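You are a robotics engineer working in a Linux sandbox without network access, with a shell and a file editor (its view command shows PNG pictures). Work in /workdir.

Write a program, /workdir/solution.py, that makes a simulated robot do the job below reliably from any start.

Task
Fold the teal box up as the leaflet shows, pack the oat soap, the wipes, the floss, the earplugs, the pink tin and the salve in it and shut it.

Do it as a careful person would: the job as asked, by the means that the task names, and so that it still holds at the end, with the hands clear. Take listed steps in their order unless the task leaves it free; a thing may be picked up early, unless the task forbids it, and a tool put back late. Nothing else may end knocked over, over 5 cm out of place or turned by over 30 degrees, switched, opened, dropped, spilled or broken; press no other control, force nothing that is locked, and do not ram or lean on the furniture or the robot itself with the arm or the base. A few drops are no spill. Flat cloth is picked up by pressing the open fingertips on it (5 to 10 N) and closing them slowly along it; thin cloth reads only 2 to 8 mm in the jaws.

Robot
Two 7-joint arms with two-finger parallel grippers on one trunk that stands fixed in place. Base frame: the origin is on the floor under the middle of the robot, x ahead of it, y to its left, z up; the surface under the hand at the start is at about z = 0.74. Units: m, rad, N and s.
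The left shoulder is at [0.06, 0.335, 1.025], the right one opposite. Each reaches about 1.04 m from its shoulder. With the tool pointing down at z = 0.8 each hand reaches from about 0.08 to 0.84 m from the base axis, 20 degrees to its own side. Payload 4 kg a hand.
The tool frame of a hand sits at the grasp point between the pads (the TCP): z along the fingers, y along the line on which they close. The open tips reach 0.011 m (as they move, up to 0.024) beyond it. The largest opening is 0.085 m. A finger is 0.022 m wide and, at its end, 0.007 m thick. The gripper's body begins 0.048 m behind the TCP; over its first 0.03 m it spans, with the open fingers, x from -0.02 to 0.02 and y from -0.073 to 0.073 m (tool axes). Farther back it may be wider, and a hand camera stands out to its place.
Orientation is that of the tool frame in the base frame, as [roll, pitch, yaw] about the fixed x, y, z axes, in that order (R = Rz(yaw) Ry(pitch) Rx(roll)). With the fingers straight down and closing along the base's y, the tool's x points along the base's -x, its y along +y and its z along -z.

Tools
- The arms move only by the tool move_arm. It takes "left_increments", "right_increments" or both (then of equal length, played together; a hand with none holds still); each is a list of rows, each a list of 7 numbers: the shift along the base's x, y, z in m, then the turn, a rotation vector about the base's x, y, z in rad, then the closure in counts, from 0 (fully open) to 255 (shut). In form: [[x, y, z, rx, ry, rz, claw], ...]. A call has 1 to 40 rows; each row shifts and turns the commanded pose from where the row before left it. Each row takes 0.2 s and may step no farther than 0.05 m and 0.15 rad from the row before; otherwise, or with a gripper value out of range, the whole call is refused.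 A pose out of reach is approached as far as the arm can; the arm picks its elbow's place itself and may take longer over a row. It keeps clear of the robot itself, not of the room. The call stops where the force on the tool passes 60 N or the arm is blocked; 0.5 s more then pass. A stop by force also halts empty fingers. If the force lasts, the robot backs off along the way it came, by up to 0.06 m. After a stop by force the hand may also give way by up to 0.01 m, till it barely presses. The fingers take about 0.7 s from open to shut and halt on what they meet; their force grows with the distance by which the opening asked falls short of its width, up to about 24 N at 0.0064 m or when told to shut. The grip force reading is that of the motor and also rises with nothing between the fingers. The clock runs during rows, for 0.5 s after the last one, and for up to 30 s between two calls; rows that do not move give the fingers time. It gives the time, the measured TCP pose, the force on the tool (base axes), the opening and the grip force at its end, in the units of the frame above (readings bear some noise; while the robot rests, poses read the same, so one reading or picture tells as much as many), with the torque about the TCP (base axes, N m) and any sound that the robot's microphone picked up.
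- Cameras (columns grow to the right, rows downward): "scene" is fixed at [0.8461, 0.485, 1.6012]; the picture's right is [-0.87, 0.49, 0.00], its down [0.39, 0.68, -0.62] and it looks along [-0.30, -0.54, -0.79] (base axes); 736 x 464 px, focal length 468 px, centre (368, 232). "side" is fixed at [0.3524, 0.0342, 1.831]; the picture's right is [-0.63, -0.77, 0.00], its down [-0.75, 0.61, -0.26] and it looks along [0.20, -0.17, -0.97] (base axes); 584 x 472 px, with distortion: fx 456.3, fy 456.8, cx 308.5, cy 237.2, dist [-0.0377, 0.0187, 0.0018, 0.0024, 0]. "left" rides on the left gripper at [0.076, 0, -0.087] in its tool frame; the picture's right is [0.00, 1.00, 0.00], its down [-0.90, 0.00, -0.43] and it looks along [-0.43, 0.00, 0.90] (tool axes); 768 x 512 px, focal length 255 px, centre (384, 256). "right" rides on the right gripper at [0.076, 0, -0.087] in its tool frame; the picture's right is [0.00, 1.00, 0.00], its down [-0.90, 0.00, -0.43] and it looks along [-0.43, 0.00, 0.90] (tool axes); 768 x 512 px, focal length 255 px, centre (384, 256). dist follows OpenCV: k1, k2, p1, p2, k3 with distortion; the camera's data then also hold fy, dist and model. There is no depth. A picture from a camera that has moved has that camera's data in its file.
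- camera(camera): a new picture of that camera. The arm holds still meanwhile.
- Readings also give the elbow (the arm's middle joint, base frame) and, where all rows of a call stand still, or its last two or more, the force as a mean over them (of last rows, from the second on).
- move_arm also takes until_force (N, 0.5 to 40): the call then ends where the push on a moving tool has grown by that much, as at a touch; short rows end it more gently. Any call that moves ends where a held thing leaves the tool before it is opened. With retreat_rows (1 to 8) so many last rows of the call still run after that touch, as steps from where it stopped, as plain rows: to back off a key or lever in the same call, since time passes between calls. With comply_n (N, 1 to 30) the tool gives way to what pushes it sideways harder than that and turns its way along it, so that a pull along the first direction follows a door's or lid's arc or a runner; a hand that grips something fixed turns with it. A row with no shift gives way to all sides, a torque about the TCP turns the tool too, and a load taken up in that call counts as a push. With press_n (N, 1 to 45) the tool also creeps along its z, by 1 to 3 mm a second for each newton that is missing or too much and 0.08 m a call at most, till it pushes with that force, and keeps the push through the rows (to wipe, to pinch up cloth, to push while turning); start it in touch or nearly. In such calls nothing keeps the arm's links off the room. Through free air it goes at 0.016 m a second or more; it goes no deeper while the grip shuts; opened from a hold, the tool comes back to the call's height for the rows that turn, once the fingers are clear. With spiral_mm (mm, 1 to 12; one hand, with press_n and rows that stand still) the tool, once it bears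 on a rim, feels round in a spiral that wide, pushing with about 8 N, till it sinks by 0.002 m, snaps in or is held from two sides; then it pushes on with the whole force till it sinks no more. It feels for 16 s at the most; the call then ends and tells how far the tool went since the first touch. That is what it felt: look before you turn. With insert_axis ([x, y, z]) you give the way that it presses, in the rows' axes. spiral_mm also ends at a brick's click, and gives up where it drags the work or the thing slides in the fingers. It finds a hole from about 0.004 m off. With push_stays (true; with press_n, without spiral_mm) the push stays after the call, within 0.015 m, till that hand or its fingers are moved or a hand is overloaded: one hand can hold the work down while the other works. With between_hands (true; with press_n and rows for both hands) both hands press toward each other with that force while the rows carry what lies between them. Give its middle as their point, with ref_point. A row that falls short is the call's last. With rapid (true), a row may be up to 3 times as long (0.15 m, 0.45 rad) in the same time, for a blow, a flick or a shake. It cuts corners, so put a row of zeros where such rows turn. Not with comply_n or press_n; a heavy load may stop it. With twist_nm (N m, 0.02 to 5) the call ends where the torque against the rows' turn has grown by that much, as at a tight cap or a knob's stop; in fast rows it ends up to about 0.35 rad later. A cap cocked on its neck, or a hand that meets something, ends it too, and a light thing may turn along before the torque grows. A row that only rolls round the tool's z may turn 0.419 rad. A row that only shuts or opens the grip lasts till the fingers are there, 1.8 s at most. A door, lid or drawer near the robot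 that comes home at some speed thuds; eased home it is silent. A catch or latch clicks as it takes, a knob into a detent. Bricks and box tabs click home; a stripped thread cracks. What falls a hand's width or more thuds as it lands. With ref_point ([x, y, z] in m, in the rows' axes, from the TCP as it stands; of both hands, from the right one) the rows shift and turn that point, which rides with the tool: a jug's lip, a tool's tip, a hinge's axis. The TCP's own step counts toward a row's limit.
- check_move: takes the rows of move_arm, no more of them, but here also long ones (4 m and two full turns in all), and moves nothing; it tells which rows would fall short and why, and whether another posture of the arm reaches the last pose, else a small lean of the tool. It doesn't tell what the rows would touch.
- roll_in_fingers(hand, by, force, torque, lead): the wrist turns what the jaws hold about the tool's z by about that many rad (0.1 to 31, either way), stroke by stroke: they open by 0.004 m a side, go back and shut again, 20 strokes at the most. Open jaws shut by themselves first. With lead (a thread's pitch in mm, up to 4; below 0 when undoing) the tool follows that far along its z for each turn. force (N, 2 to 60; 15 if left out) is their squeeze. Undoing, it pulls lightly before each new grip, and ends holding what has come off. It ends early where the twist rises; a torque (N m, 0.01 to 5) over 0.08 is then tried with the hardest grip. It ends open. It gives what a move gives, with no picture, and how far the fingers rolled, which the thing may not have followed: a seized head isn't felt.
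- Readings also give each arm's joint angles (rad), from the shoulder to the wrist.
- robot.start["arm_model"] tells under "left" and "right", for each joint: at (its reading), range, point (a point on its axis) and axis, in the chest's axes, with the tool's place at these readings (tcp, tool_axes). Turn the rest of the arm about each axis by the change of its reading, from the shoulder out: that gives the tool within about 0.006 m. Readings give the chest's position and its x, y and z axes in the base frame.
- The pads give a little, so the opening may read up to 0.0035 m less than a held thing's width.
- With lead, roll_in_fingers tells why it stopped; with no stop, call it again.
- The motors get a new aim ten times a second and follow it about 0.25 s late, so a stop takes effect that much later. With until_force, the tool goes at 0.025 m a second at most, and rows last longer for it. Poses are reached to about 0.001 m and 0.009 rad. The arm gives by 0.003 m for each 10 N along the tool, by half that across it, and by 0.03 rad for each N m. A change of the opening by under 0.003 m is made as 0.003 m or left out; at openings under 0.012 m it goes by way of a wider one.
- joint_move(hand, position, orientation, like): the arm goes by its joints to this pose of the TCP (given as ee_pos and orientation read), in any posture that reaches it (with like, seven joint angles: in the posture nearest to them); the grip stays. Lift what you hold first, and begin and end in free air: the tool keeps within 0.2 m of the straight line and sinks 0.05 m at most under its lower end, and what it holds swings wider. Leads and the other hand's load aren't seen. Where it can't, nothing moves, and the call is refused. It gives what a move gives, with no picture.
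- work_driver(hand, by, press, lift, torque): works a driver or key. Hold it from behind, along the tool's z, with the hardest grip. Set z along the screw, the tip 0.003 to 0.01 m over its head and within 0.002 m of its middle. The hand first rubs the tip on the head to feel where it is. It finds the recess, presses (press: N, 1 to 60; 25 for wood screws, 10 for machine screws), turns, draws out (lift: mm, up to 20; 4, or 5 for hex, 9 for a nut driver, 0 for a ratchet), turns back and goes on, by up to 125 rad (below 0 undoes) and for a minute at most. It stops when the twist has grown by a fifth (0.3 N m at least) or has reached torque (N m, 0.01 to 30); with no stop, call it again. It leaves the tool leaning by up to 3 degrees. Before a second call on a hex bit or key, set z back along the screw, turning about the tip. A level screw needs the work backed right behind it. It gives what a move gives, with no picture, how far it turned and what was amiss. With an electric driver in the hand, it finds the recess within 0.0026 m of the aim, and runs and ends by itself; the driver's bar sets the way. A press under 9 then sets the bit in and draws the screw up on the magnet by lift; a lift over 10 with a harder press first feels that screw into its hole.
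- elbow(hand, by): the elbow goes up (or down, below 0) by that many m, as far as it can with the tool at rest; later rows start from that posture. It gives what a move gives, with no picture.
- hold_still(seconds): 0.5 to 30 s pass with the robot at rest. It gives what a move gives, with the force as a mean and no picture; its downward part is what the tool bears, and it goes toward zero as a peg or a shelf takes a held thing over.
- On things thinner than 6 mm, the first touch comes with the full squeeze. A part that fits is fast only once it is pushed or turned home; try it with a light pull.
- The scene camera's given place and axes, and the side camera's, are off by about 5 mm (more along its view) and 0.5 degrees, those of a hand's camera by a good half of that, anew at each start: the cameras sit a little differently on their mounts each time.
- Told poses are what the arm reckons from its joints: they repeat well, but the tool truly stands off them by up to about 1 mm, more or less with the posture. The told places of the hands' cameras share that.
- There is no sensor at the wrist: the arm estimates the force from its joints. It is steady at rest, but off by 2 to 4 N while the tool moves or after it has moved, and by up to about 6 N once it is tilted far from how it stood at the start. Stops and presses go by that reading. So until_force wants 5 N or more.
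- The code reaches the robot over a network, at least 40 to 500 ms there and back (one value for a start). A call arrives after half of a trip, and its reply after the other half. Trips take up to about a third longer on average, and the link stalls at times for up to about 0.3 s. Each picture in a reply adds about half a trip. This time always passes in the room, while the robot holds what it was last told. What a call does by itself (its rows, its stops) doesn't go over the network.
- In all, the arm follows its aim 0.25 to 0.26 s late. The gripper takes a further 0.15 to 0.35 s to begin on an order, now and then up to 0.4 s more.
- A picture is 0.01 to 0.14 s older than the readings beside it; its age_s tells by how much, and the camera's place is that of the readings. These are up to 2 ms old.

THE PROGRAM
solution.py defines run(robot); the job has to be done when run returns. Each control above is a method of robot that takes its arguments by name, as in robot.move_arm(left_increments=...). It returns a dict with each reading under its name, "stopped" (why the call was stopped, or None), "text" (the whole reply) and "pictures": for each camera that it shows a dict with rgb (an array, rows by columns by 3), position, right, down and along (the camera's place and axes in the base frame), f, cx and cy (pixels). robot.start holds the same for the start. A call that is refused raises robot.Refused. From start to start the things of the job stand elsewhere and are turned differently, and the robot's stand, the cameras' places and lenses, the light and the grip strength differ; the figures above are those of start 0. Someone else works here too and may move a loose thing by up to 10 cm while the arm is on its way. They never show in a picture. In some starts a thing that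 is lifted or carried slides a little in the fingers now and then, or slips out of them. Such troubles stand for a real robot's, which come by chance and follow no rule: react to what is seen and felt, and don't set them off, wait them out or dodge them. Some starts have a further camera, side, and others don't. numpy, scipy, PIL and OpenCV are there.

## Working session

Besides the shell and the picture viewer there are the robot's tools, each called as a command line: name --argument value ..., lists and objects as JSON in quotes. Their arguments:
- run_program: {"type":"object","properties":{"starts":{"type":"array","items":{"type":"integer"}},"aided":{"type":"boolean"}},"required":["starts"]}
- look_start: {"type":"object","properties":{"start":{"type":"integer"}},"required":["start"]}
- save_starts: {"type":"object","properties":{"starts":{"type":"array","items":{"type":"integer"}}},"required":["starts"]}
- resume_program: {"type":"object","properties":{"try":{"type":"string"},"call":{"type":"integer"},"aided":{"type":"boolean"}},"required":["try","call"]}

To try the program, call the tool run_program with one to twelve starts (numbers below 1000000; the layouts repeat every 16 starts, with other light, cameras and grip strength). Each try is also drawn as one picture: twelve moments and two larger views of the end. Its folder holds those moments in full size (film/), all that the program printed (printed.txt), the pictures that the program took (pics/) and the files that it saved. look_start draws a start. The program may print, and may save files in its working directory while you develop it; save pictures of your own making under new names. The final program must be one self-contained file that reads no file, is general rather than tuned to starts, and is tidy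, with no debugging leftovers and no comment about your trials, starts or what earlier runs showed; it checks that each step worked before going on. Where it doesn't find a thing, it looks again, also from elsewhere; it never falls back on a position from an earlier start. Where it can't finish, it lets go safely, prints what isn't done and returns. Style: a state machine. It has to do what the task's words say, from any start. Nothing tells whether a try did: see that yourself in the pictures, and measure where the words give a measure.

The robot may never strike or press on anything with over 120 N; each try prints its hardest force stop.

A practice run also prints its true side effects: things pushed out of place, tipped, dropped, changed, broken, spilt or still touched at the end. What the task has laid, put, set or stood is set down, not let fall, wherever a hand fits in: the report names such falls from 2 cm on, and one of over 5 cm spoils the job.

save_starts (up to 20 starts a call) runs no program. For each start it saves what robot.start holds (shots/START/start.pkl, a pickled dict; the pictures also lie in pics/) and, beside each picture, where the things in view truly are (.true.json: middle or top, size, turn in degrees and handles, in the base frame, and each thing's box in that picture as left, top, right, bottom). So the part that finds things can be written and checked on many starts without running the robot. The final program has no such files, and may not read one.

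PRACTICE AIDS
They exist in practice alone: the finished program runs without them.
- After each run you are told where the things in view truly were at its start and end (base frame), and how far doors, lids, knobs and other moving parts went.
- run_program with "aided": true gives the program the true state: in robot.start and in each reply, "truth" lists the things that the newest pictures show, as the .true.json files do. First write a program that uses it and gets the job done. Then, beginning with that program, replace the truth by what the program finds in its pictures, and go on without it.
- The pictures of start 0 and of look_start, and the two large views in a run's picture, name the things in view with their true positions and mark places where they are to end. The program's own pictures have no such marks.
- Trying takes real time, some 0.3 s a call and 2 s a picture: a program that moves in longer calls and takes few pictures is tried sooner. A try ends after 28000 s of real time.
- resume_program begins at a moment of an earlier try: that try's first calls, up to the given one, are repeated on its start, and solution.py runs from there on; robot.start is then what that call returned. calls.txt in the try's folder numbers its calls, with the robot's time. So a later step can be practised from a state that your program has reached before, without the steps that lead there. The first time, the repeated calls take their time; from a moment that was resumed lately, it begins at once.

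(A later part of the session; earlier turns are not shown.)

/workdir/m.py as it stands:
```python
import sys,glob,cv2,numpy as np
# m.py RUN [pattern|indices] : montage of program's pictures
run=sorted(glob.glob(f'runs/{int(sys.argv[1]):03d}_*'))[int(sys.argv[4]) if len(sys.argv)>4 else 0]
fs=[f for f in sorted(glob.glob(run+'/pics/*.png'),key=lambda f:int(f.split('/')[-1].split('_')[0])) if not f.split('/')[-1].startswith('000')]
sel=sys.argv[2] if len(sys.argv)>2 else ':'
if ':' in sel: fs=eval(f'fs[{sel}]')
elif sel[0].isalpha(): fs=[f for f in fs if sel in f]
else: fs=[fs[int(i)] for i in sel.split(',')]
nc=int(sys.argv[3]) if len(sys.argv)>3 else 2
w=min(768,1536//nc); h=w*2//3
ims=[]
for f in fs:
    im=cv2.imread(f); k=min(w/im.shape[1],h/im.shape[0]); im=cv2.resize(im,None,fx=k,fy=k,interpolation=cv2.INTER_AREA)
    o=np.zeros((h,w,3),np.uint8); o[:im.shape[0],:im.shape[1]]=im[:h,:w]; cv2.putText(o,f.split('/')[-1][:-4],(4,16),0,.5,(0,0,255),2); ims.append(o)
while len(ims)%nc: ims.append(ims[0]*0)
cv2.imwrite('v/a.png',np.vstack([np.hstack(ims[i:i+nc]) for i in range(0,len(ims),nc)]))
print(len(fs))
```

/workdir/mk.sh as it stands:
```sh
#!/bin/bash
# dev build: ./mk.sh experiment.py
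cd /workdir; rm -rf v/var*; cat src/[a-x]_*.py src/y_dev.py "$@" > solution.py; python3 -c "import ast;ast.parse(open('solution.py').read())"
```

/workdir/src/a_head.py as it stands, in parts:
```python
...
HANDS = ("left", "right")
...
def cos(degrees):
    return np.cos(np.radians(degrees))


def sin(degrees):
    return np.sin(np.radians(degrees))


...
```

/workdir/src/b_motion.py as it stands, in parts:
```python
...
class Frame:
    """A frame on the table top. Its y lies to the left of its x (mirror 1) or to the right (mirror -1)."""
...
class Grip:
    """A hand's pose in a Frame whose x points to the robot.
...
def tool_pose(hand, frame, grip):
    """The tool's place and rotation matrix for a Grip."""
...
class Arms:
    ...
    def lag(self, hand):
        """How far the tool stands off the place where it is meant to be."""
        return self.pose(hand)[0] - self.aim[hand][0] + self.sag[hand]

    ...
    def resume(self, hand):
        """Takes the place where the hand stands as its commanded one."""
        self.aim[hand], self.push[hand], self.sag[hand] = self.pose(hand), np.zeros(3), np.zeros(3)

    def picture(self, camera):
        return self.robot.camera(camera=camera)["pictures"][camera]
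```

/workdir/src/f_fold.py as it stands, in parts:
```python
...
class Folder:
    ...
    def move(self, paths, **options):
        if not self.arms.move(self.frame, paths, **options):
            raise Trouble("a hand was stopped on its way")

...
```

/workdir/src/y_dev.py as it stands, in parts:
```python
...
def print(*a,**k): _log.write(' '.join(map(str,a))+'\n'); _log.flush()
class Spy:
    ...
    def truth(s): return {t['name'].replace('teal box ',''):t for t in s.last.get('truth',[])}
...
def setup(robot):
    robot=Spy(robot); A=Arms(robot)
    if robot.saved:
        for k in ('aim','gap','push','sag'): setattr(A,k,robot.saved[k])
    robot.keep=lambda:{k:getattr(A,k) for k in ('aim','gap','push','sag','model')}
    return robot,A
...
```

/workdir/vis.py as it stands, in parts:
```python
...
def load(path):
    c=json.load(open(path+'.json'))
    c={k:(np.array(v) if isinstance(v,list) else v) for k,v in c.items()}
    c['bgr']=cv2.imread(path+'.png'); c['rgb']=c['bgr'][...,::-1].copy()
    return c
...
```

View /workdir/v/a.png

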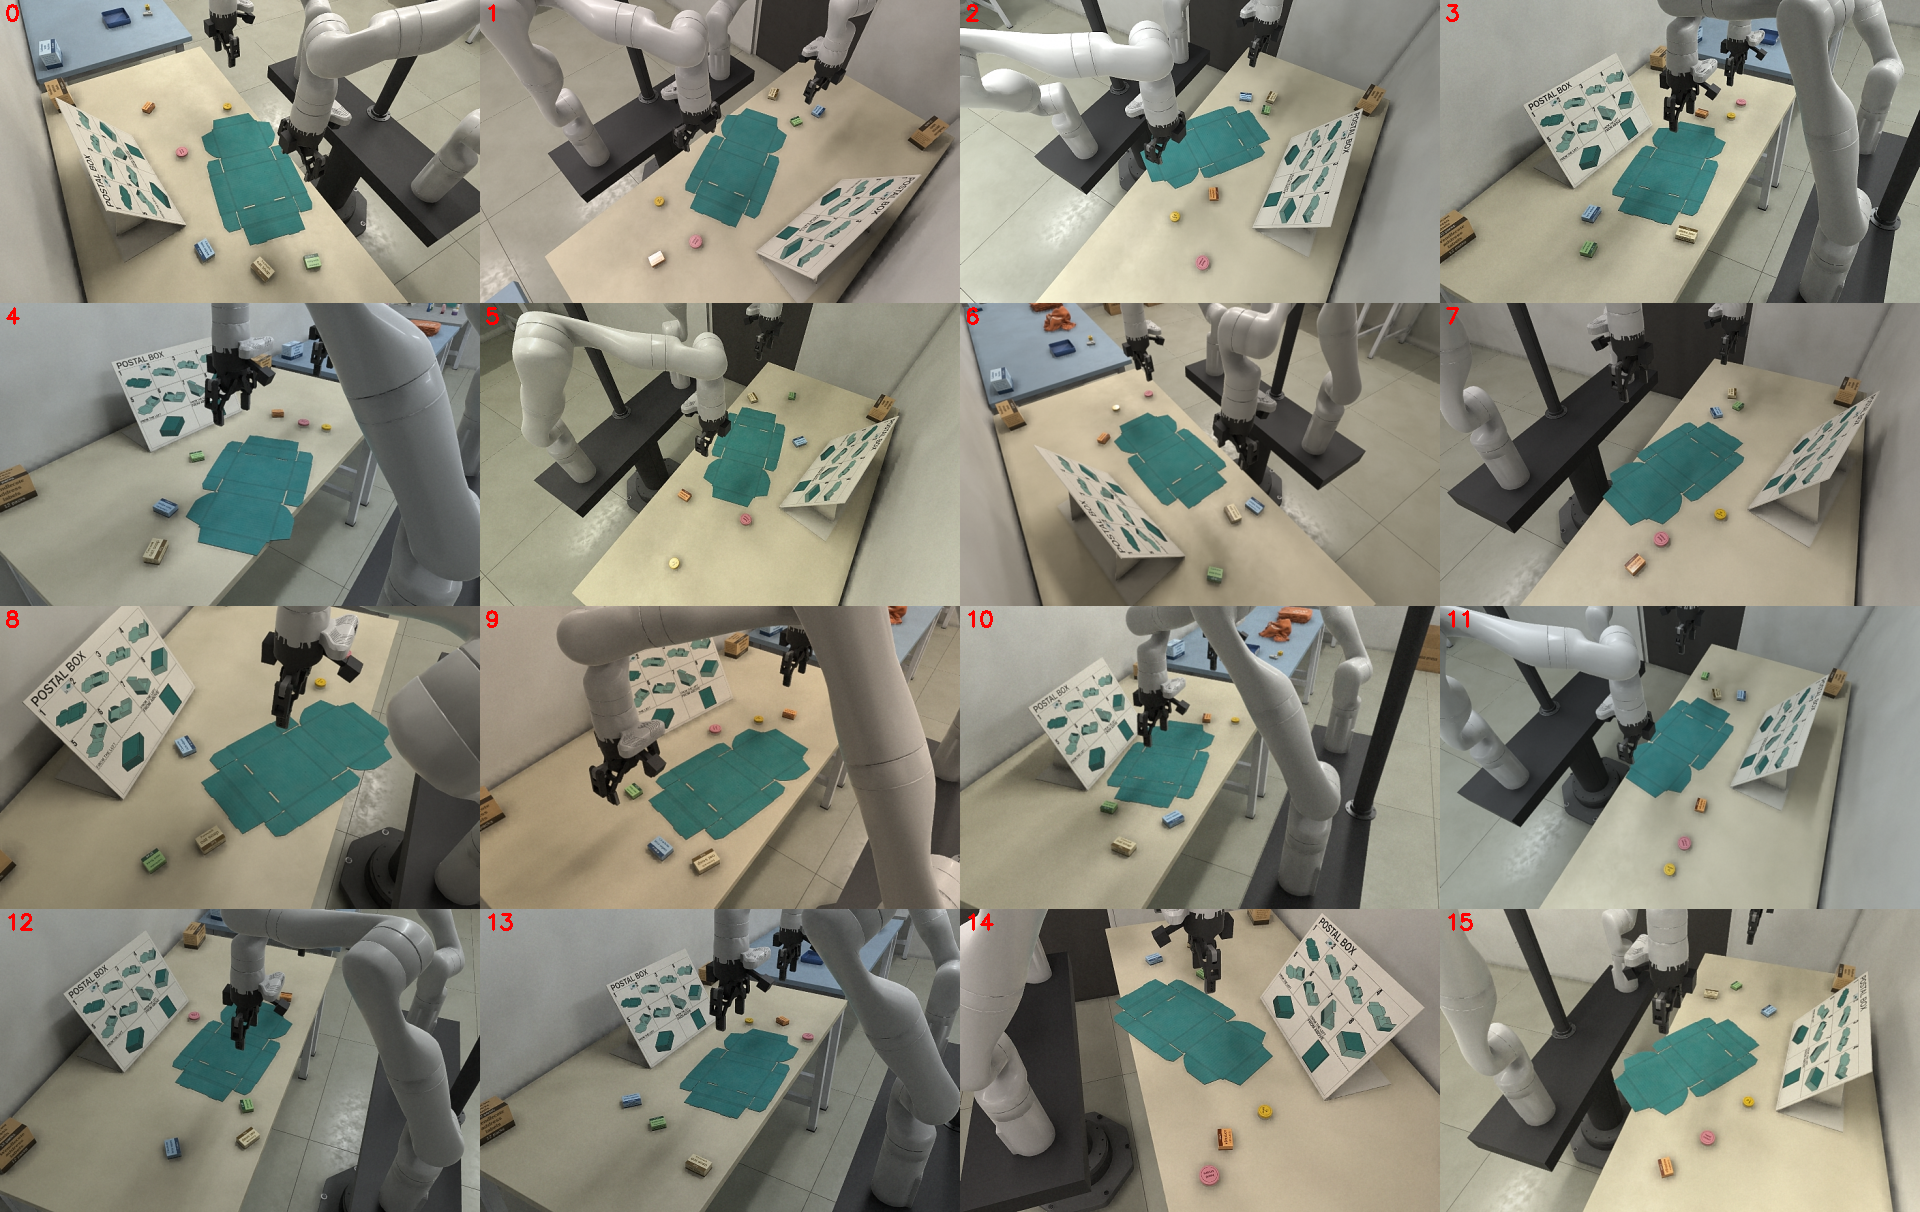

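```bash
cd /workdir && python3 - <<'E'
import cv2,numpy as np,json
ims=[cv2.imread(f'shots/{i}/pics/000_{c}.png') for i,c in ((1,'left'),(1,'right'),(8,'left'),(12,'right'))]
cv2.imwrite('v/a.png',np.vstack([np.hstack(ims[:2]),np.hstack(ims[2:])]))
d=json.load(open('shots/10/pics/000_scene.true.json')); print(d.keys()); 
for t in d['things']: print(t)
import pickle
for i in range(16):
    s=pickle.load(open(f'shots/{i}/start.pkl','rb')); print(i,s['left_ee_pos'],s['right_ee_pos'],np.round(s['left_joint angles'],1),np.round(s['right_joint angles'],1),s['chest position'],list(s['pictures']))
print(s['arm_model']['left']['range'])
E
```

```text
dict_keys(['time_s', 'things'])
{'name': 'teal box', 'centre': [0.582, 0.05, 0.741], 'size': [0.183, 0.153, 0.003], 'yaw': -171.0, 'tilt': 0, 'foot_top_z': [0.74, 0.743], 'box': [255, 223, 357, 276]}
{'name': 'oat soap', 'centre': [0.499, 0.412, 0.75], 'size': [0.056, 0.036, 0.02], 'yaw': 177.0, 'tilt': 0, 'foot_top_z': [0.74, 0.76], 'box': [231, 353, 271, 385]}
{'name': 'teal box inside', 'top': [0.582, 0.049, 0.743], 'size': [0.156, 0.116], 'yaw': -171.0}
{'name': 'wipes', 'centre': [0.428, 0.265, 0.749], 'size': [0.052, 0.038, 0.018], 'yaw': -118.0, 'tilt': 0, 'foot_top_z': [0.74, 0.758], 'box': [310, 312, 344, 342]}
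{'name': 'floss', 'centre': [0.622, 0.296, 0.748], 'size': [0.04, 0.034, 0.017], 'yaw': -176.0, 'tilt': 0, 'foot_top_z': [0.74, 0.757], 'box': [214, 298, 242, 320]}
{'name': 'earplugs', 'centre': [0.566, -0.316, 0.75], 'size': [0.044, 0.032, 0.02], 'yaw': 106.0, 'tilt': 0, 'foot_top_z': [0.74, 0.76], 'box': [371, 164, 385, 180]}
{'name': 'pink tin', 'centre': [0.751, -0.264, 0.749], 'size': [0.042, 0.042, 0.018], 'yaw': -148.0, 'tilt': 0, 'foot_top_z': [0.74, 0.758]}
{'name': 'salve', 'centre': [0.455, -0.343, 0.749], 'size': [0.034, 0.034, 0.018], 'yaw': 165.0, 'tilt': 0, 'foot_top_z': [0.74, 0.758], 'box': [415, 170, 429, 182]}
{'name': 'teal box inner wall', 'centre': [0.555, 0.211, 0.741], 'handles': [[0.552, 0.229, 0.741]], 'moves': 'turns', 'axis': [0.99, 0.16, 0.0], 'pivot': [0.559, 0.185, 0.741], 'now': -0.0, 'shut_open': [90.0, 0.0], 'box': [236, 279, 328, 310]}
{'name': 'teal box wall top', 'centre': [0.56, 0.182, 0.741], 'moves': 'turns', 'axis': [0.99, 0.16, 0.0], 'pivot': [0.561, 0.178, 0.741], 'now': -0.0, 'shut_open': [90.0, 0.0], 'box': [245, 277, 329, 294]}
{'name': 'teal box front wall', 'centre': [0.565, 0.152, 0.741], 'moves': 'turns', 'axis': [0.99, 0.16, 0.0], 'pivot': [0.569, 0.126, 0.741], 'now': -0.0, 'shut_open': [90.0, 0.0], 'box': [244, 262, 338, 292]}
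{'name': 'teal box right front ear', 'centre': [0.449, 0.132, 0.741], 'handles': [[0.449, 0.155, 0.741]], 'moves': 'turns', 'axis': [0.99, 0.16, 0.0], 'pivot': [0.453, 0.103, 0.741], 'now': -0.0, 'shut_open': [90.0, 0.0], 'box': [332, 274, 362, 296]}
{'name': 'teal box right side', 'centre': [0.465, 0.031, 0.741], 'moves': 'turns', 'axis': [-0.16, 0.99, 0.0], 'pivot': [0.491, 0.035, 0.741], 'now': 0.0, 'shut_open': [90.0, 0.0], 'box': [339, 235, 380, 279]}
{'name': 'teal box right lid wing', 'centre': [0.509, -0.169, 0.741], 'handles': [[0.495, -0.184, 0.741]], 'moves': 'turns', 'axis': [-0.16, 0.99, 0.0], 'pivot': [0.529, -0.163, 0.741], 'now': 0.0, 'shut_open': [90.0, 0.0], 'box': [362, 193, 391, 221]}
{'name': 'teal box left front ear', 'centre': [0.681, 0.171, 0.741], 'handles': [[0.667, 0.191, 0.741]], 'moves': 'turns', 'axis': [0.99, 0.16, 0.0], 'pivot': [0.687, 0.142, 0.741], 'now': -0.0, 'shut_open': [90.0, 0.0], 'box': [225, 257, 254, 278]}
{'name': 'teal box lid flap', 'centre': [0.63, -0.241, 0.741], 'handles': [[0.632, -0.255, 0.741]], 'moves': 'turns', 'axis': [-0.99, -0.16, 0.0], 'pivot': [0.626, -0.219, 0.741], 'now': 0.0, 'shut_open': [90.0, 0.0], 'box': [319, 175, 373, 191]}
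0 [0.513, 0.1798, 1.0102] [0.4855, -0.2442, 1.0346] [-0.1  0.5 -0.6  1.4  0.3  1.3  2.6] [-0.6  0.6 -1.3  1.5  0.6  1.5  2.4] [0.0, -0.0001, 1.0249] ['scene', 'right', 'left', 'side']
1 [0.5498, 0.3025, 0.9892] [0.4439, -0.12, 1.0443] [-0.4  0.6 -0.8  1.4  0.4  1.3  2.7] [ 0.1  0.4 -0.6  1.5  0.2  1.4  2.4] [0.0001, 0.0, 1.0248] ['scene', 'right', 'left', 'side']
2 [0.5097, 0.188, 1.029] [0.4641, -0.2832, 1.0193] [-0.1  0.5 -0.6  1.4  0.3  1.4  2.6] [-0.7  0.7 -1.5  1.6  0.7  1.5  2.3] [-0.0001, 0.0001, 1.0247] ['scene', 'right', 'left', 'side']
3 [0.4924, 0.23, 1.0677] [0.5086, -0.1916, 0.977] [-0.   0.3 -0.4  1.4  0.1  1.4  2.8] [-0.2  0.6 -0.8  1.5  0.4  1.3  2.5] [-0.0, -0.0, 1.0248] ['scene', 'right', 'left', 'side']
4 [0.4975, 0.2184, 1.0147] [0.494, -0.2275, 0.9853] [-0.3  0.5 -0.9  1.5  0.4  1.3  2.5] [-0.4  0.6 -1.   1.6  0.5  1.3  2.5] [0.0, 0.0002, 1.0248] ['scene', 'right', 'left', 'side']
5 [0.4826, 0.3703, 1.0549] [0.5364, -0.0828, 1.0006] [ 0.7  0.4  1.2  1.5 -0.4  1.5 -2.6] [ 0.2  0.6 -0.6  1.2  0.3  1.4  2.4] [0.0001, 0.0002, 1.025] ['scene', 'right', 'left', 'side']
6 [0.5182, 0.3528, 1.0066] [0.5151, -0.1734, 0.9738] [ 0.5  0.5  0.8  1.5 -0.3  1.3 -2.8] [-0.1  0.6 -0.8  1.5  0.4  1.3  2.5] [0.0001, -0.0001, 1.0247] ['scene', 'right', 'left', 'side']
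7 [0.5448, 0.3108, 0.9777] [0.4391, -0.1373, 1.0797] [-0.6  0.8 -1.2  1.4  0.7  1.4  2.5] [-0.   0.3 -0.7  1.4  0.2  1.5  2.5] [-0.0, 0.0, 1.0247] ['scene', 'right', 'left', 'side']
8 [0.4569, 0.2942, 1.0535] [0.4428, -0.1243, 1.065] [ 2.3 -0.8  1.4  1.6  0.8  1.7  2.2] [ 0.1  0.4 -0.6  1.4  0.2  1.4  2.4] [0.0, -0.0, 1.0249] ['scene', 'right', 'left', 'side']
9 [0.5808, 0.3988, 0.9747] [0.5179, -0.165, 0.9819] [ 0.2  0.6  0.7  1.3 -0.4  1.3 -2.7] [-0.1  0.6 -0.8  1.4  0.4  1.3  2.5] [-0.0, -0.0, 1.0247] ['scene', 'right', 'left', 'side']
10 [0.505, 0.201, 0.9732] [0.4929, -0.2285, 1.0266] [-0.2  0.5 -0.7  1.5  0.4  1.2  2.5] [-0.4  0.6 -1.1  1.5  0.5  1.4  2.4] [0.0001, -0.0002, 1.0247] ['scene', 'right', 'left', 'side']
11 [0.4732, 0.2664, 1.0483] [0.517, -0.1676, 0.9917] [-0.3  0.3 -0.6  1.5  0.2  1.4  2.8] [-0.1  0.6 -0.8  1.4  0.4  1.3  2.5] [-0.0001, -0.0001, 1.0249] ['scene', 'right', 'left', 'side']
12 [0.5018, 0.2079, 1.0529] [0.4744, -0.2644, 1.0425] [-0.2  0.5 -0.8  1.4  0.3  1.4  2.6] [-0.6  0.6 -1.4  1.5  0.6  1.5  2.4] [-0.0, -0.0, 1.0248] ['scene', 'right', 'left', 'side']
13 [0.4846, 0.3272, 1.0802] [0.5242, -0.1434, 1.0194] [-0.8  0.6 -1.4  1.4  0.6  1.6  2.6] [-0.   0.6 -0.7  1.3  0.4  1.4  2.5] [-0.0, -0.0, 1.0248] ['scene', 'right', 'left', 'side']
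14 [0.4525, 0.079, 1.0617] [0.4901, -0.2349, 1.0368] [ 0.4  0.4 -0.3  1.3  0.1  1.4  2.5] [-0.5  0.6 -1.1  1.5  0.5  1.4  2.5] [0.0001, 0.0, 1.0247] ['scene', 'right', 'left', 'side']
15 [0.546, 0.3639, 1.0299] [0.4288, -0.1667, 1.0796] [ 0.5  0.5  0.9  1.4 -0.4  1.4 -2.7] [-0.2  0.3 -0.8  1.5  0.2  1.4  2.5] [0.0002, -0.0001, 1.0248] ['scene', 'right', 'left', 'side']
[[-3.05433, 3.05433], [-2.19911, 2.19911], [-3.05433, 3.05433], [0.03491, 2.53073], [-3.05433, 3.05433], [-2.04204, 2.04204], [-3.05433, 3.05433]]
```

View /workdir/v/a.png

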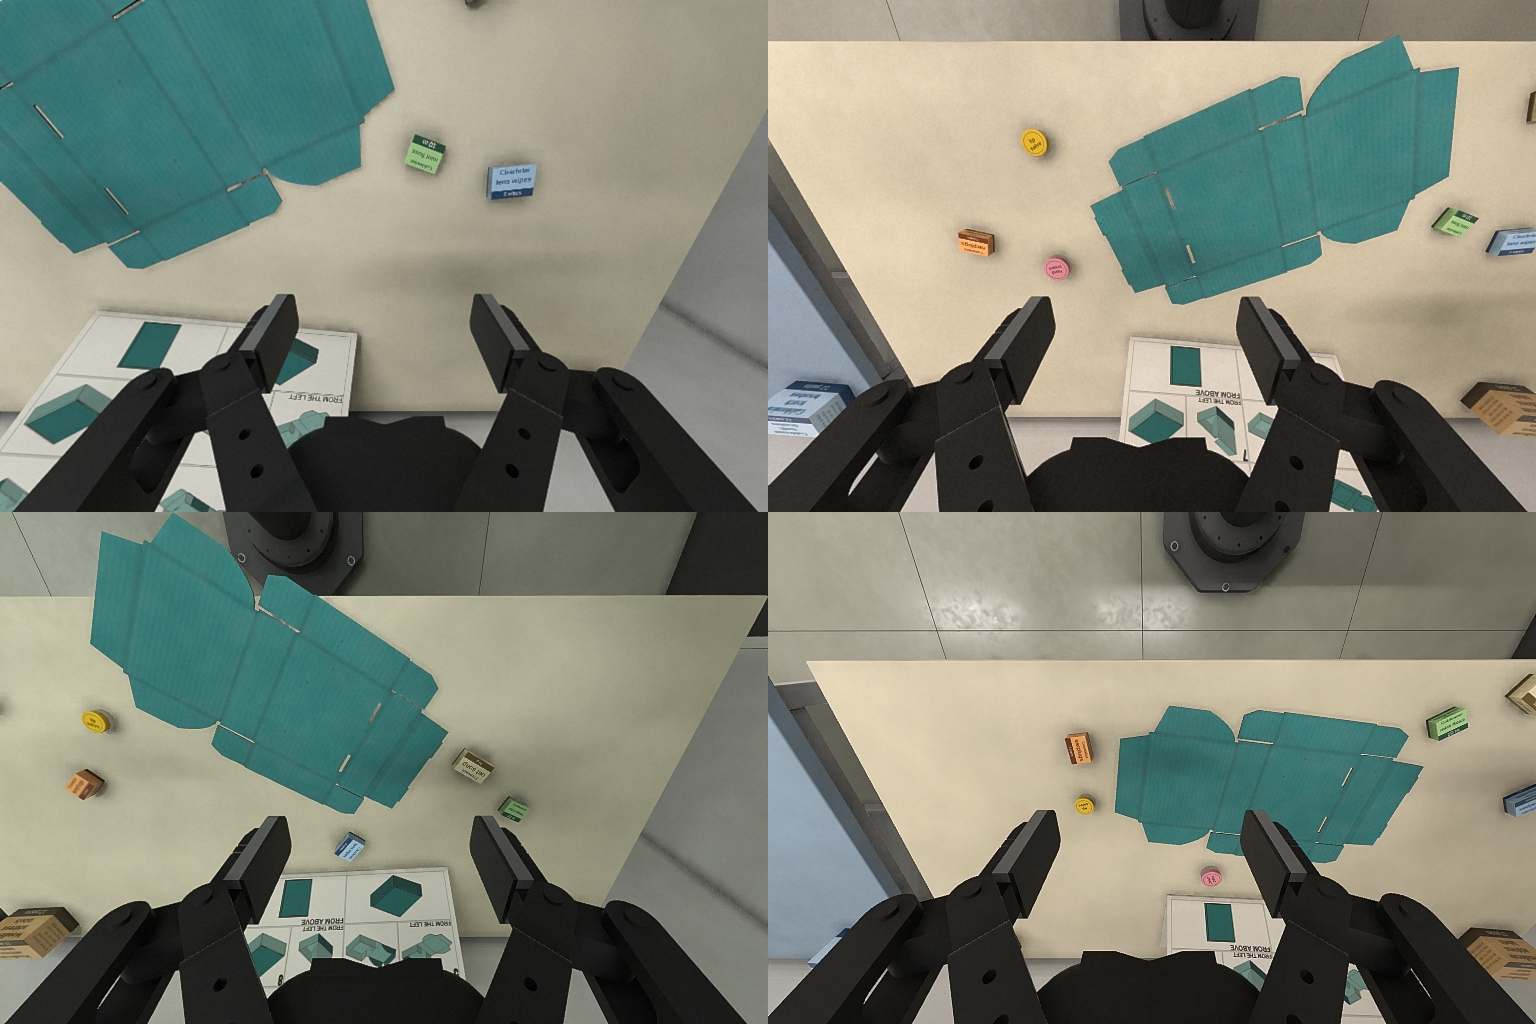

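```bash
cd /workdir
cat > e19.py <<'E'
def run(robot):
    robot,A=setup(robot)
    T={t['name']:t for t in robot.start['truth']}
    W=Frame(np.array([0,0,.74]),180,1)
    def G(X,Y,z,spin=180,lean=0): return Grip(-X,-Y,z,spin,lean_x=lean,gap=.085)
    like={'left':[-.05,.4,-.3,1.4,.1,1.3,-.3],'right':[.05,.4,.3,1.4,-.1,1.3,.3]}
    S={'left':1,'right':-1}
    for h in HANDS:
        p,R=tool_pose(h,W,G(.42,.24*S[h],.36))
        A.reading=robot.joint_move(hand=h,position=list(p),orientation=list(Rotation.from_matrix(R).as_euler('xyz')),like=like[h]); A.resume(h)
        print(h,np.round(A.reading[h+'_joint angles'],2),A.reading['clock'],A.lag(h))
    for X,z,lean in ((.42,.36,0),(.60,.36,15),(.66,.26,35)):
        A.move(W,{h:[G(X,.24*S[h],z,lean=lean)] for h in HANDS})
        for h in HANDS:
            A.picture(h); T.update({t['name']:t for t in robot.last['truth']})
    A.move(W,{h:[G(.5,.3*S[h],.2)] for h in HANDS})
    # calibration views of the blank
    c=np.array(T['teal box']['centre']); y=np.radians(T['teal box']['yaw']); c[:2]+=.06*np.array([-np.sin(y),np.cos(y)])
    for h in HANDS:
        o='left' if h=='right' else 'right'
        A.move(W,{o:[G(.5,.42*S[o],.2)]})
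        for spin,dy,z in ((90,.14,.26),(180,.03,.18),(270,-.03,.26)):
            A.move(W,{h:[G(c[0]-(.05 if spin==180 else 0),c[1]+dy*S[h],z,spin)]}); A.picture(h)
        A.move(W,{h:[G(.5,.42*S[h],.2)]})
    for n in ('oat soap','wipes','floss','earplugs','pink tin','salve'):
        c=T[n]['centre']; h='left' if c[1]>0 else 'right'; lean=np.interp(c[0],(.7,.83),(0,22))
        A.move(W,{h:[G(c[0]-.07,c[1],.12,lean=lean)]}); A.picture(h)
        A.move(W,{h:[G(c[0]-.045*np.tan(np.radians(lean)),c[1],.05,lean=lean)]}); A.picture(h)
        t=robot.truth().get(n); print(n,c,t and t['centre'],A.reading['clock'])
        A.move(W,{h:[G(c[0]-.05,c[1],.12,lean=lean)]})
E
./mk.sh e19.py
```

```text
(no output)
```

run_program --starts '[8,1,12,6]' --aided true

```text
start 8: the program ran to its end; ended at 85 s after 58 calls; force stops 0; side effects: none; picture: runs/039_start8/film.png
truly, at the start (base frame, m): teal box middle [0.479, 0.195, 0.741], turned 149.0 degrees; oat soap middle [0.559, 0.444, 0.75], turned -121.0 degrees; teal box inside top [0.478, 0.193, 0.743], turned 149.0 degrees; wipes middle [0.735, 0.228, 0.749], turned -37.0 degrees; floss middle [0.647, 0.532, 0.748], turned 64.0 degrees; earplugs middle [0.594, -0.223, 0.75], turned 131.0 degrees; pink tin middle [0.45, -0.316, 0.749], turned -134.0 degrees; salve middle [0.482, -0.146, 0.749], turned 68.0 degrees; teal box right front ear middle [0.431, 0.344, 0.741], turned to -0.0 degrees (shut 90.0, open 0.0); teal box front wall middle [0.532, 0.283, 0.741], turned to -0.0 degrees (shut 90.0, open 0.0); teal box right side middle [0.378, 0.256, 0.741], turned to 0.0 degrees (shut 90.0, open 0.0); teal box wall top middle [0.548, 0.309, 0.741], turned to -0.0 degrees (shut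 90.0, open 0.0); teal box inner wall middle [0.563, 0.334, 0.741], turned to -0.0 degrees (shut 90.0, open 0.0); teal box left lid wing middle [0.464, -0.036, 0.741], turned to 0.0 degrees (shut 90.0, open 0.0); teal box lid flap middle [0.326, -0.057, 0.741], turned to 0.0 degrees (shut 90.0, open 0.0); teal box right back ear middle [0.325, 0.168, 0.741], turned to 0.0 degrees (shut 90.0, open 0.0)
truly, at the end (base frame, m): teal box middle [0.479, 0.195, 0.741], turned 149.0 degrees; oat soap middle [0.559, 0.444, 0.75], turned -121.0 degrees; teal box inside top [0.478, 0.193, 0.743], turned 149.0 degrees; wipes middle [0.735, 0.228, 0.749], turned -37.0 degrees; floss middle [0.647, 0.532, 0.748], turned 64.0 degrees; earplugs middle [0.594, -0.223, 0.75], turned 131.0 degrees; pink tin middle [0.45, -0.316, 0.749], turned -134.0 degrees; salve middle [0.482, -0.146, 0.749], turned 68.0 degrees; teal box left lid wing middle [0.464, -0.036, 0.741], turned to 0.0 degrees (shut 90.0, open 0.0); teal box lid flap middle [0.326, -0.057, 0.741], turned to 0.0 degrees (shut 90.0, open 0.0); teal box lid middle [0.374, 0.023, 0.741], turned to -0.0 degrees (shut 90.0, open 0.0); teal box inner wall middle [0.563, 0.334, 0.741], turned to -0.0 degrees (shut 90.0, open 0.0); teal box left back ear middle [0.527, 0.046, 0.741], turned to 0.0 degrees (shut 90.0, open 0.0); teal box wall top middle [0.548, 0.309, 0.741], turned to -0.0 degrees (shut 90.0, open 0.0); teal box right front ear middle [0.431, 0.344, 0.741], turned to -0.0 degrees (shut 90.0, open 0.0); teal box back wall middle [0.425, 0.106, 0.741], turned to -0.0 degrees (shut 90.0, open 0.0)
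truly, parts that move: teal box right front ear turns from 90 (shut) to 0 (open) degrees: -0 at the start, -0 to -0 on the way, -0 at the end; teal box front wall turns from 90 (shut) to 0 (open) degrees: -0 at the start, -0 to -0 on the way, -0 at the end; teal box right side turns from 90 (shut) to 0 (open) degrees: 0 at the start, 0 to 0 on the way, 0 at the end; teal box wall top turns from 90 (shut) to 0 (open) degrees: -0 at the start, -0 to -0 on the way, -0 at the end; teal box inner wall turns from 90 (shut) to 0 (open) degrees: -0 at the start, -0 to -0 on the way, -0 at the end; teal box left lid wing turns from 90 (shut) to 0 (open) degrees: 0 at the start, 0 to 0 on the way, 0 at the end; teal box lid flap turns from 90 (shut) to 0 (open) degrees: 0 at the start, 0 to 0 on the way, 0 at the end; teal box right back ear turns from 90 (shut) to 0 (open) degrees: 0 at the start, 0 to 0 on the way, 0 at the end

start 1: the program ran to its end; ended at 93 s after 58 calls; force stops 0; side effects: none; picture: runs/039_start1/film.png
truly, at the start (base frame, m): teal box middle [0.478, -0.006, 0.741], turned 22.0 degrees; oat soap middle [0.326, 0.403, 0.75], turned 115.0 degrees; teal box inside top [0.478, -0.005, 0.743], turned 22.0 degrees; wipes middle [0.525, 0.462, 0.749], turned 96.0 degrees; floss middle [0.493, 0.351, 0.748], turned -109.0 degrees; earplugs middle [0.527, -0.398, 0.75], turned -104.0 degrees; pink tin middle [0.572, -0.275, 0.749], turned -78.0 degrees; salve middle [0.38, -0.274, 0.749], turned 119.0 degrees; teal box right lid wing middle [0.501, 0.224, 0.741], turned to 0.0 degrees (shut 90.0, open 0.0); teal box right back ear middle [0.549, 0.133, 0.741], turned to 0.0 degrees (shut 90.0, open 0.0); teal box left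 front ear middle [0.407, -0.145, 0.741], turned to -0.0 degrees (shut 90.0, open 0.0); teal box lid flap middle [0.368, 0.267, 0.741], turned to 0.0 degrees (shut 90.0, open 0.0); teal box front wall middle [0.517, -0.102, 0.741], turned to -0.0 degrees (shut 90.0, open 0.0); teal box lid middle [0.403, 0.18, 0.741], turned to 0.0 degrees (shut 90.0, open 0.0); teal box wall top middle [0.528, -0.13, 0.741], turned to -0.0 degrees (shut 90.0, open 0.0); teal box inner wall middle [0.539, -0.157, 0.741], turned to -0.0 degrees (shut 90.0, open 0.0)
truly, at the end (base frame, m): teal box middle [0.478, -0.006, 0.741], turned 22.0 degrees; oat soap middle [0.326, 0.403, 0.75], turned 115.0 degrees; teal box inside top [0.478, -0.005, 0.743], turned 22.0 degrees; wipes middle [0.525, 0.462, 0.749], turned 96.0 degrees; floss middle [0.493, 0.351, 0.748], turned -109.0 degrees; earplugs middle [0.527, -0.398, 0.75], turned -104.0 degrees; pink tin middle [0.572, -0.275, 0.749], turned -78.0 degrees; salve middle [0.38, -0.274, 0.749], turned 119.0 degrees; teal box lid flap middle [0.368, 0.267, 0.741], turned to 0.0 degrees (shut 90.0, open 0.0); teal box right lid wing middle [0.501, 0.224, 0.741], turned to 0.0 degrees (shut 90.0, open 0.0); teal box left front ear middle [0.407, -0.145, 0.741], turned to -0.0 degrees (shut 90.0, open 0.0); teal box lid middle [0.403, 0.18, 0.741], turned to 0.0 degrees (shut 90.0, open 0.0); teal box left side middle [0.369, -0.05, 0.741], turned to -0.0 degrees (shut 90.0, open 0.0); teal box inner wall middle [0.539, -0.157, 0.741], turned to -0.0 degrees (shut 90.0, open 0.0); teal box right back ear middle [0.549, 0.133, 0.741], turned to 0.0 degrees (shut 90.0, open 0.0); teal box wall top middle [0.528, -0.13, 0.741], turned to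 -0.0 degrees (shut 90.0, open 0.0)
truly, parts that move: teal box right lid wing turns from 90 (shut) to 0 (open) degrees: 0 at the start, 0 to 0 on the way, 0 at the end; teal box right back ear turns from 90 (shut) to 0 (open) degrees: 0 at the start, 0 to 0 on the way, 0 at the end; teal box left front ear turns from 90 (shut) to 0 (open) degrees: -0 at the start, -0 to -0 on the way, -0 at the end; teal box lid flap turns from 90 (shut) to 0 (open) degrees: 0 at the start, 0 to 0 on the way, 0 at the end; teal box front wall turns from 90 (shut) to 0 (open) degrees: -0 at the start, -0 to -0 on the way, -0 at the end; teal box lid turns from 90 (shut) to 0 (open) degrees: 0 at the start, 0 to 0 on the way, 0 at the end; teal box wall top turns from 90 (shut) to 0 (open) degrees: -0 at the start, -0 to -0 on the way, -0 at the end; teal box inner wall turns from 90 (shut) to 0 (open) degrees: -0 at the start, -0 to -0 on the way, -0 at the end

start 12: the program ran to its end; ended at 102 s after 58 calls; force stops 0; side effects: none; picture: runs/039_start12/film.png
truly, at the start (base frame, m): teal box middle [0.643, -0.008, 0.741], turned 173.0 degrees; oat soap middle [0.465, 0.29, 0.75], turned 62.0 degrees; teal box inside top [0.643, -0.01, 0.743], turned 173.0 degrees; wipes middle [0.645, 0.392, 0.749], turned -54.0 degrees; floss middle [0.507, 0.183, 0.748], turned 122.0 degrees; earplugs middle [0.546, -0.378, 0.75], turned 7.0 degrees; pink tin middle [0.828, -0.143, 0.749], turned 23.0 degrees; salve middle [0.651, -0.381, 0.749], turned -78.0 degrees; teal box right lid wing middle [0.511, -0.197, 0.741], turned to 0.0 degrees (shut 90.0, open 0.0); teal box right front ear middle [0.539, 0.109, 0.741], turned to -0.0 degrees (shut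 90.0, open 0.0); teal box lid flap middle [0.606, -0.3, 0.741], turned to 0.0 degrees (shut 90.0, open 0.0); teal box lid middle [0.618, -0.208, 0.741], turned to 0.0 degrees (shut 90.0, open 0.0); teal box right back ear middle [0.513, -0.095, 0.741], turned to 0.0 degrees (shut 90.0, open 0.0); teal box inner wall middle [0.664, 0.153, 0.741], turned to -0.0 degrees (shut 90.0, open 0.0); teal box wall top middle [0.66, 0.124, 0.741], turned to -0.0 degrees (shut 90.0, open 0.0); teal box front wall middle [0.656, 0.094, 0.741], turned to -0.0 degrees (shut 90.0, open 0.0)
truly, at the end (base frame, m): teal box middle [0.643, -0.008, 0.741], turned 173.0 degrees; oat soap middle [0.465, 0.29, 0.75], turned 62.0 degrees; teal box inside top [0.643, -0.01, 0.743], turned 173.0 degrees; wipes middle [0.645, 0.392, 0.749], turned -54.0 degrees; floss middle [0.507, 0.183, 0.748], turned 122.0 degrees; earplugs middle [0.546, -0.378, 0.75], turned 7.0 degrees; pink tin middle [0.828, -0.143, 0.749], turned 23.0 degrees; salve middle [0.651, -0.381, 0.749], turned -78.0 degrees; teal box lid flap middle [0.606, -0.3, 0.741], turned to 0.0 degrees (shut 90.0, open 0.0); teal box right front ear middle [0.539, 0.109, 0.741], turned to -0.0 degrees (shut 90.0, open 0.0); teal box lid middle [0.618, -0.208, 0.741], turned to 0.0 degrees (shut 90.0, open 0.0); teal box right side middle [0.526, 0.007, 0.741], turned to 0.0 degrees (shut 90.0, open 0.0); teal box left lid wing middle [0.724, -0.224, 0.741], turned to 0.0 degrees (shut 90.0, open 0.0); teal box right lid wing middle [0.511, -0.197, 0.741], turned to 0.0 degrees (shut 90.0, open 0.0); teal box inner wall middle [0.664, 0.153, 0.741], turned to -0.0 degrees (shut 90.0, open 0.0); teal box wall top middle [0.66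, 0.124, 0.741], turned to -0.0 degrees (shut 90.0, open 0.0)
truly, parts that move: teal box right lid wing turns from 90 (shut) to 0 (open) degrees: 0 at the start, 0 to 0 on the way, 0 at the end; teal box right front ear turns from 90 (shut) to 0 (open) degrees: -0 at the start, -0 to -0 on the way, -0 at the end; teal box lid flap turns from 90 (shut) to 0 (open) degrees: 0 at the start, 0 to 0 on the way, 0 at the end; teal box lid turns from 90 (shut) to 0 (open) degrees: 0 at the start, 0 to 0 on the way, 0 at the end; teal box right back ear turns from 90 (shut) to 0 (open) degrees: 0 at the start, 0 to 0 on the way, 0 at the end; teal box inner wall turns from 90 (shut) to 0 (open) degrees: -0 at the start, -0 to -0 on the way, -0 at the end; teal box wall top turns from 90 (shut) to 0 (open) degrees: -0 at the start, -0 to -0 on the way, -0 at the end; teal box front wall turns from 90 (shut) to 0 (open) degrees: -0 at the start, -0 to -0 on the way, -0 at the end

start 6: the program ran to its end; ended at 75 s after 58 calls; force stops 0; side effects: none; picture: runs/039_start6/film.png
truly, at the start (base frame, m): teal box middle [0.551, 0.095, 0.741], turned -175.0 degrees; oat soap middle [0.517, 0.387, 0.75], turned 80.0 degrees; teal box inside top [0.552, 0.094, 0.743], turned -175.0 degrees; wipes middle [0.439, 0.405, 0.749], turned -79.0 degrees; floss middle [0.674, 0.506, 0.748], turned 134.0 degrees; earplugs middle [0.732, -0.172, 0.75], turned -146.0 degrees; pink tin middle [0.446, -0.336, 0.749], turned 17.0 degrees; salve middle [0.616, -0.322, 0.749], turned -49.0 degrees; teal box lid flap middle [0.576, -0.198, 0.741], turned to 0.0 degrees (shut 90.0, open 0.0); teal box right lid wing middle [0.462, -0.117, 0.741], turned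 to 0.0 degrees (shut 90.0, open 0.0); teal box lid middle [0.568, -0.105, 0.741], turned to 0.0 degrees (shut 90.0, open 0.0); teal box inner wall middle [0.538, 0.257, 0.741], turned to -0.0 degrees (shut 90.0, open 0.0); teal box back wall middle [0.56, -0.007, 0.741], turned to -0.0 degrees (shut 90.0, open 0.0); teal box right back ear middle [0.442, -0.017, 0.741], turned to 0.0 degrees (shut 90.0, open 0.0); teal box left lid wing middle [0.676, -0.099, 0.741], turned to 0.0 degrees (shut 90.0, open 0.0); teal box wall top middle [0.54, 0.228, 0.741], turned to -0.0 degrees (shut 90.0, open 0.0)
truly, at the end (base frame, m): teal box middle [0.551, 0.095, 0.741], turned -175.0 degrees; oat soap middle [0.517, 0.387, 0.75], turned 80.0 degrees; teal box inside top [0.552, 0.094, 0.743], turned -175.0 degrees; wipes middle [0.439, 0.405, 0.749], turned -79.0 degrees; floss middle [0.674, 0.506, 0.748], turned 134.0 degrees; earplugs middle [0.732, -0.172, 0.75], turned -146.0 degrees; pink tin middle [0.446, -0.336, 0.749], turned 17.0 degrees; salve middle [0.616, -0.322, 0.749], turned -49.0 degrees; teal box lid flap middle [0.576, -0.198, 0.741], turned to 0.0 degrees (shut 90.0, open 0.0); teal box lid middle [0.568, -0.105, 0.741], turned to 0.0 degrees (shut 90.0, open 0.0); teal box right lid wing middle [0.462, -0.117, 0.741], turned to 0.0 degrees (shut 90.0, open 0.0); teal box left lid wing middle [0.676, -0.099, 0.741], turned to 0.0 degrees (shut 90.0, open 0.0); teal box inner wall middle [0.538, 0.257, 0.741], turned to -0.0 degrees (shut 90.0, open 0.0); teal box wall top middle [0.54, 0.228, 0.741], turned to -0.0 degrees (shut 90.0, open 0.0); teal box left front ear middle [0.66, 0.208, 0.741], turned to -0.0 degrees (shut 90.0, open 0.0); teal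 box back wall middle [0.56, -0.007, 0.741], turned to -0.0 degrees (shut 90.0, open 0.0)
truly, parts that move: teal box lid flap turns from 90 (shut) to 0 (open) degrees: 0 at the start, 0 to 0 on the way, 0 at the end; teal box right lid wing turns from 90 (shut) to 0 (open) degrees: 0 at the start, 0 to 0 on the way, 0 at the end; teal box lid turns from 90 (shut) to 0 (open) degrees: 0 at the start, 0 to 0 on the way, 0 at the end; teal box inner wall turns from 90 (shut) to 0 (open) degrees: -0 at the start, -0 to -0 on the way, -0 at the end; teal box back wall turns from 90 (shut) to 0 (open) degrees: -0 at the start, -0 to -0 on the way, -0 at the end; teal box right back ear turns from 90 (shut) to 0 (open) degrees: 0 at the start, 0 to 0 on the way, 0 at the end; teal box left lid wing turns from 90 (shut) to 0 (open) degrees: 0 at the start, 0 to 0 on the way, 0 at the end; teal box wall top turns from 90 (shut) to 0 (open) degrees: -0 at the start, -0 to -0 on the way, -0 at the end
```

```bash
cd /workdir && ./ll 039 | cut -c1-220; ls runs/039_start8/pics | tr '\n' ' '; python3 m.py 39 0:12 3 3
```

```text
== runs/039_start1
left [-0.13 0.17 -0.45 1.49 0.07 1.51 -0.32] 9.6 [0. 0. 0.]
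right [0.51 0.13 0.32 1.51 -0.04 1.51 -0.19] 18.0 [0. 0. 0.]
oat soap [0.326, 0.403, 0.75] [0.326, 0.403, 0.75] 61.6
wipes [0.525, 0.462, 0.749] [0.525, 0.462, 0.749] 67.2
floss [0.493, 0.351, 0.748] [0.493, 0.351, 0.748] 73.3
earplugs [0.527, -0.398, 0.75] [0.527, -0.398, 0.75] 78.0
pink tin [0.572, -0.275, 0.749] [0.572, -0.275, 0.749] 83.6
salve [0.38, -0.274, 0.749] [0.38, -0.274, 0.749] 90.3
== runs/039_start12
left [-0.13 0.16 -0.45 1.49 0.07 1.5 -0.32] 9.2 [0. 0. 0.]
right [0.54 0.14 0.36 1.51 -0.05 1.51 -0.18] 17.6 [0. 0. 0.]
 >> 18 move_arm left hand out of reach, approached as far as the arm can: row 8 (row 8: joint 4 at its end (1 is at the shoulder); short by 0.006 m and 0.07 rad)
oat soap [0.465, 0.29, 0.75] [0.465, 0.29, 0.75] 65.6
wipes [0.645, 0.392, 0.749] [0.645, 0.392, 0.749] 71.4
floss [0.507, 0.183, 0.748] [0.507, 0.183, 0.748] 78.7
earplugs [0.546, -0.378, 0.75] [0.546, -0.378, 0.75] 84.6
pink tin [0.828, -0.143, 0.749] [0.828, -0.143, 0.749] 91.2
salve [0.651, -0.381, 0.749] [0.651, -0.381, 0.749] 98.8
== runs/039_start6
left [-0.16 0.17 -0.48 1.48 0.08 1.51 -0.33] 7.8 [0. 0. 0.]
right [0.53 0.13 0.34 1.51 -0.04 1.51 -0.19] 16.2 [0. 0. 0.]
oat soap [0.517, 0.387, 0.75] [0.517, 0.387, 0.75] 52.4
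wipes [0.439, 0.405, 0.749] [0.439, 0.405, 0.749] 56.0
floss [0.674, 0.506, 0.748] [0.674, 0.506, 0.748] 60.5
earplugs [0.732, -0.172, 0.75] [0.732, -0.172, 0.75] 65.3
pink tin [0.446, -0.336, 0.749] [0.446, -0.336, 0.749] 70.2
salve [0.616, -0.322, 0.749] [0.616, -0.322, 0.749] 74.0
== runs/039_start8
left [-0.13 0.16 -0.45 1.49 0.07 1.5 -0.31] 8.2 [0. 0. 0.]
right [0.5 0.14 0.31 1.51 -0.04 1.51 -0.2 ] 16.7 [0. 0. 0.]
oat soap [0.559, 0.444, 0.75] [0.559, 0.444, 0.75] 56.9
wipes [0.735, 0.228, 0.749] [0.735, 0.228, 0.749] 62.3
floss [0.647, 0.532, 0.748] [0.647, 0.532, 0.748] 68.2
earplugs [0.594, -0.223, 0.75] [0.594, -0.223, 0.75] 73.3
pink tin [0.45, -0.316, 0.749] [0.45, -0.316, 0.749] 78.3
salve [0.482, -0.146, 0.749] [0.482, -0.146, 0.749] 83.7
000_left.json 000_left.png 000_right.json 000_right.png 000_scene.json 000_scene.png 000_side.json 000_side.png 006_left.json 006_left.png 007_right.json 007_right.png 009_left.json 009_left.png 010_right.json 010_right.png 013_left.json 013_left.png 014_right.json 014_right.png 019_left.json 019_left.png 021_left.json 021_left.png 024_left.json 024_left.png 029_right.json 029_right.png 031_right.json 031_right.png 034_right.json 034_right.png 038_left.json 038_left.png 040_left.json 040_left.png 044_left.json 044_left.png 046_left.json 046_left.png 050_left.json 050_left.png 052_left.json 052_left.png 056_right.json 056_right.png 058_right.json 058_right.png 062_right.json 062_right.png 064_right.json 064_right.png 068_right.json 068_right.png 070_right.json 070_right.png 12
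```

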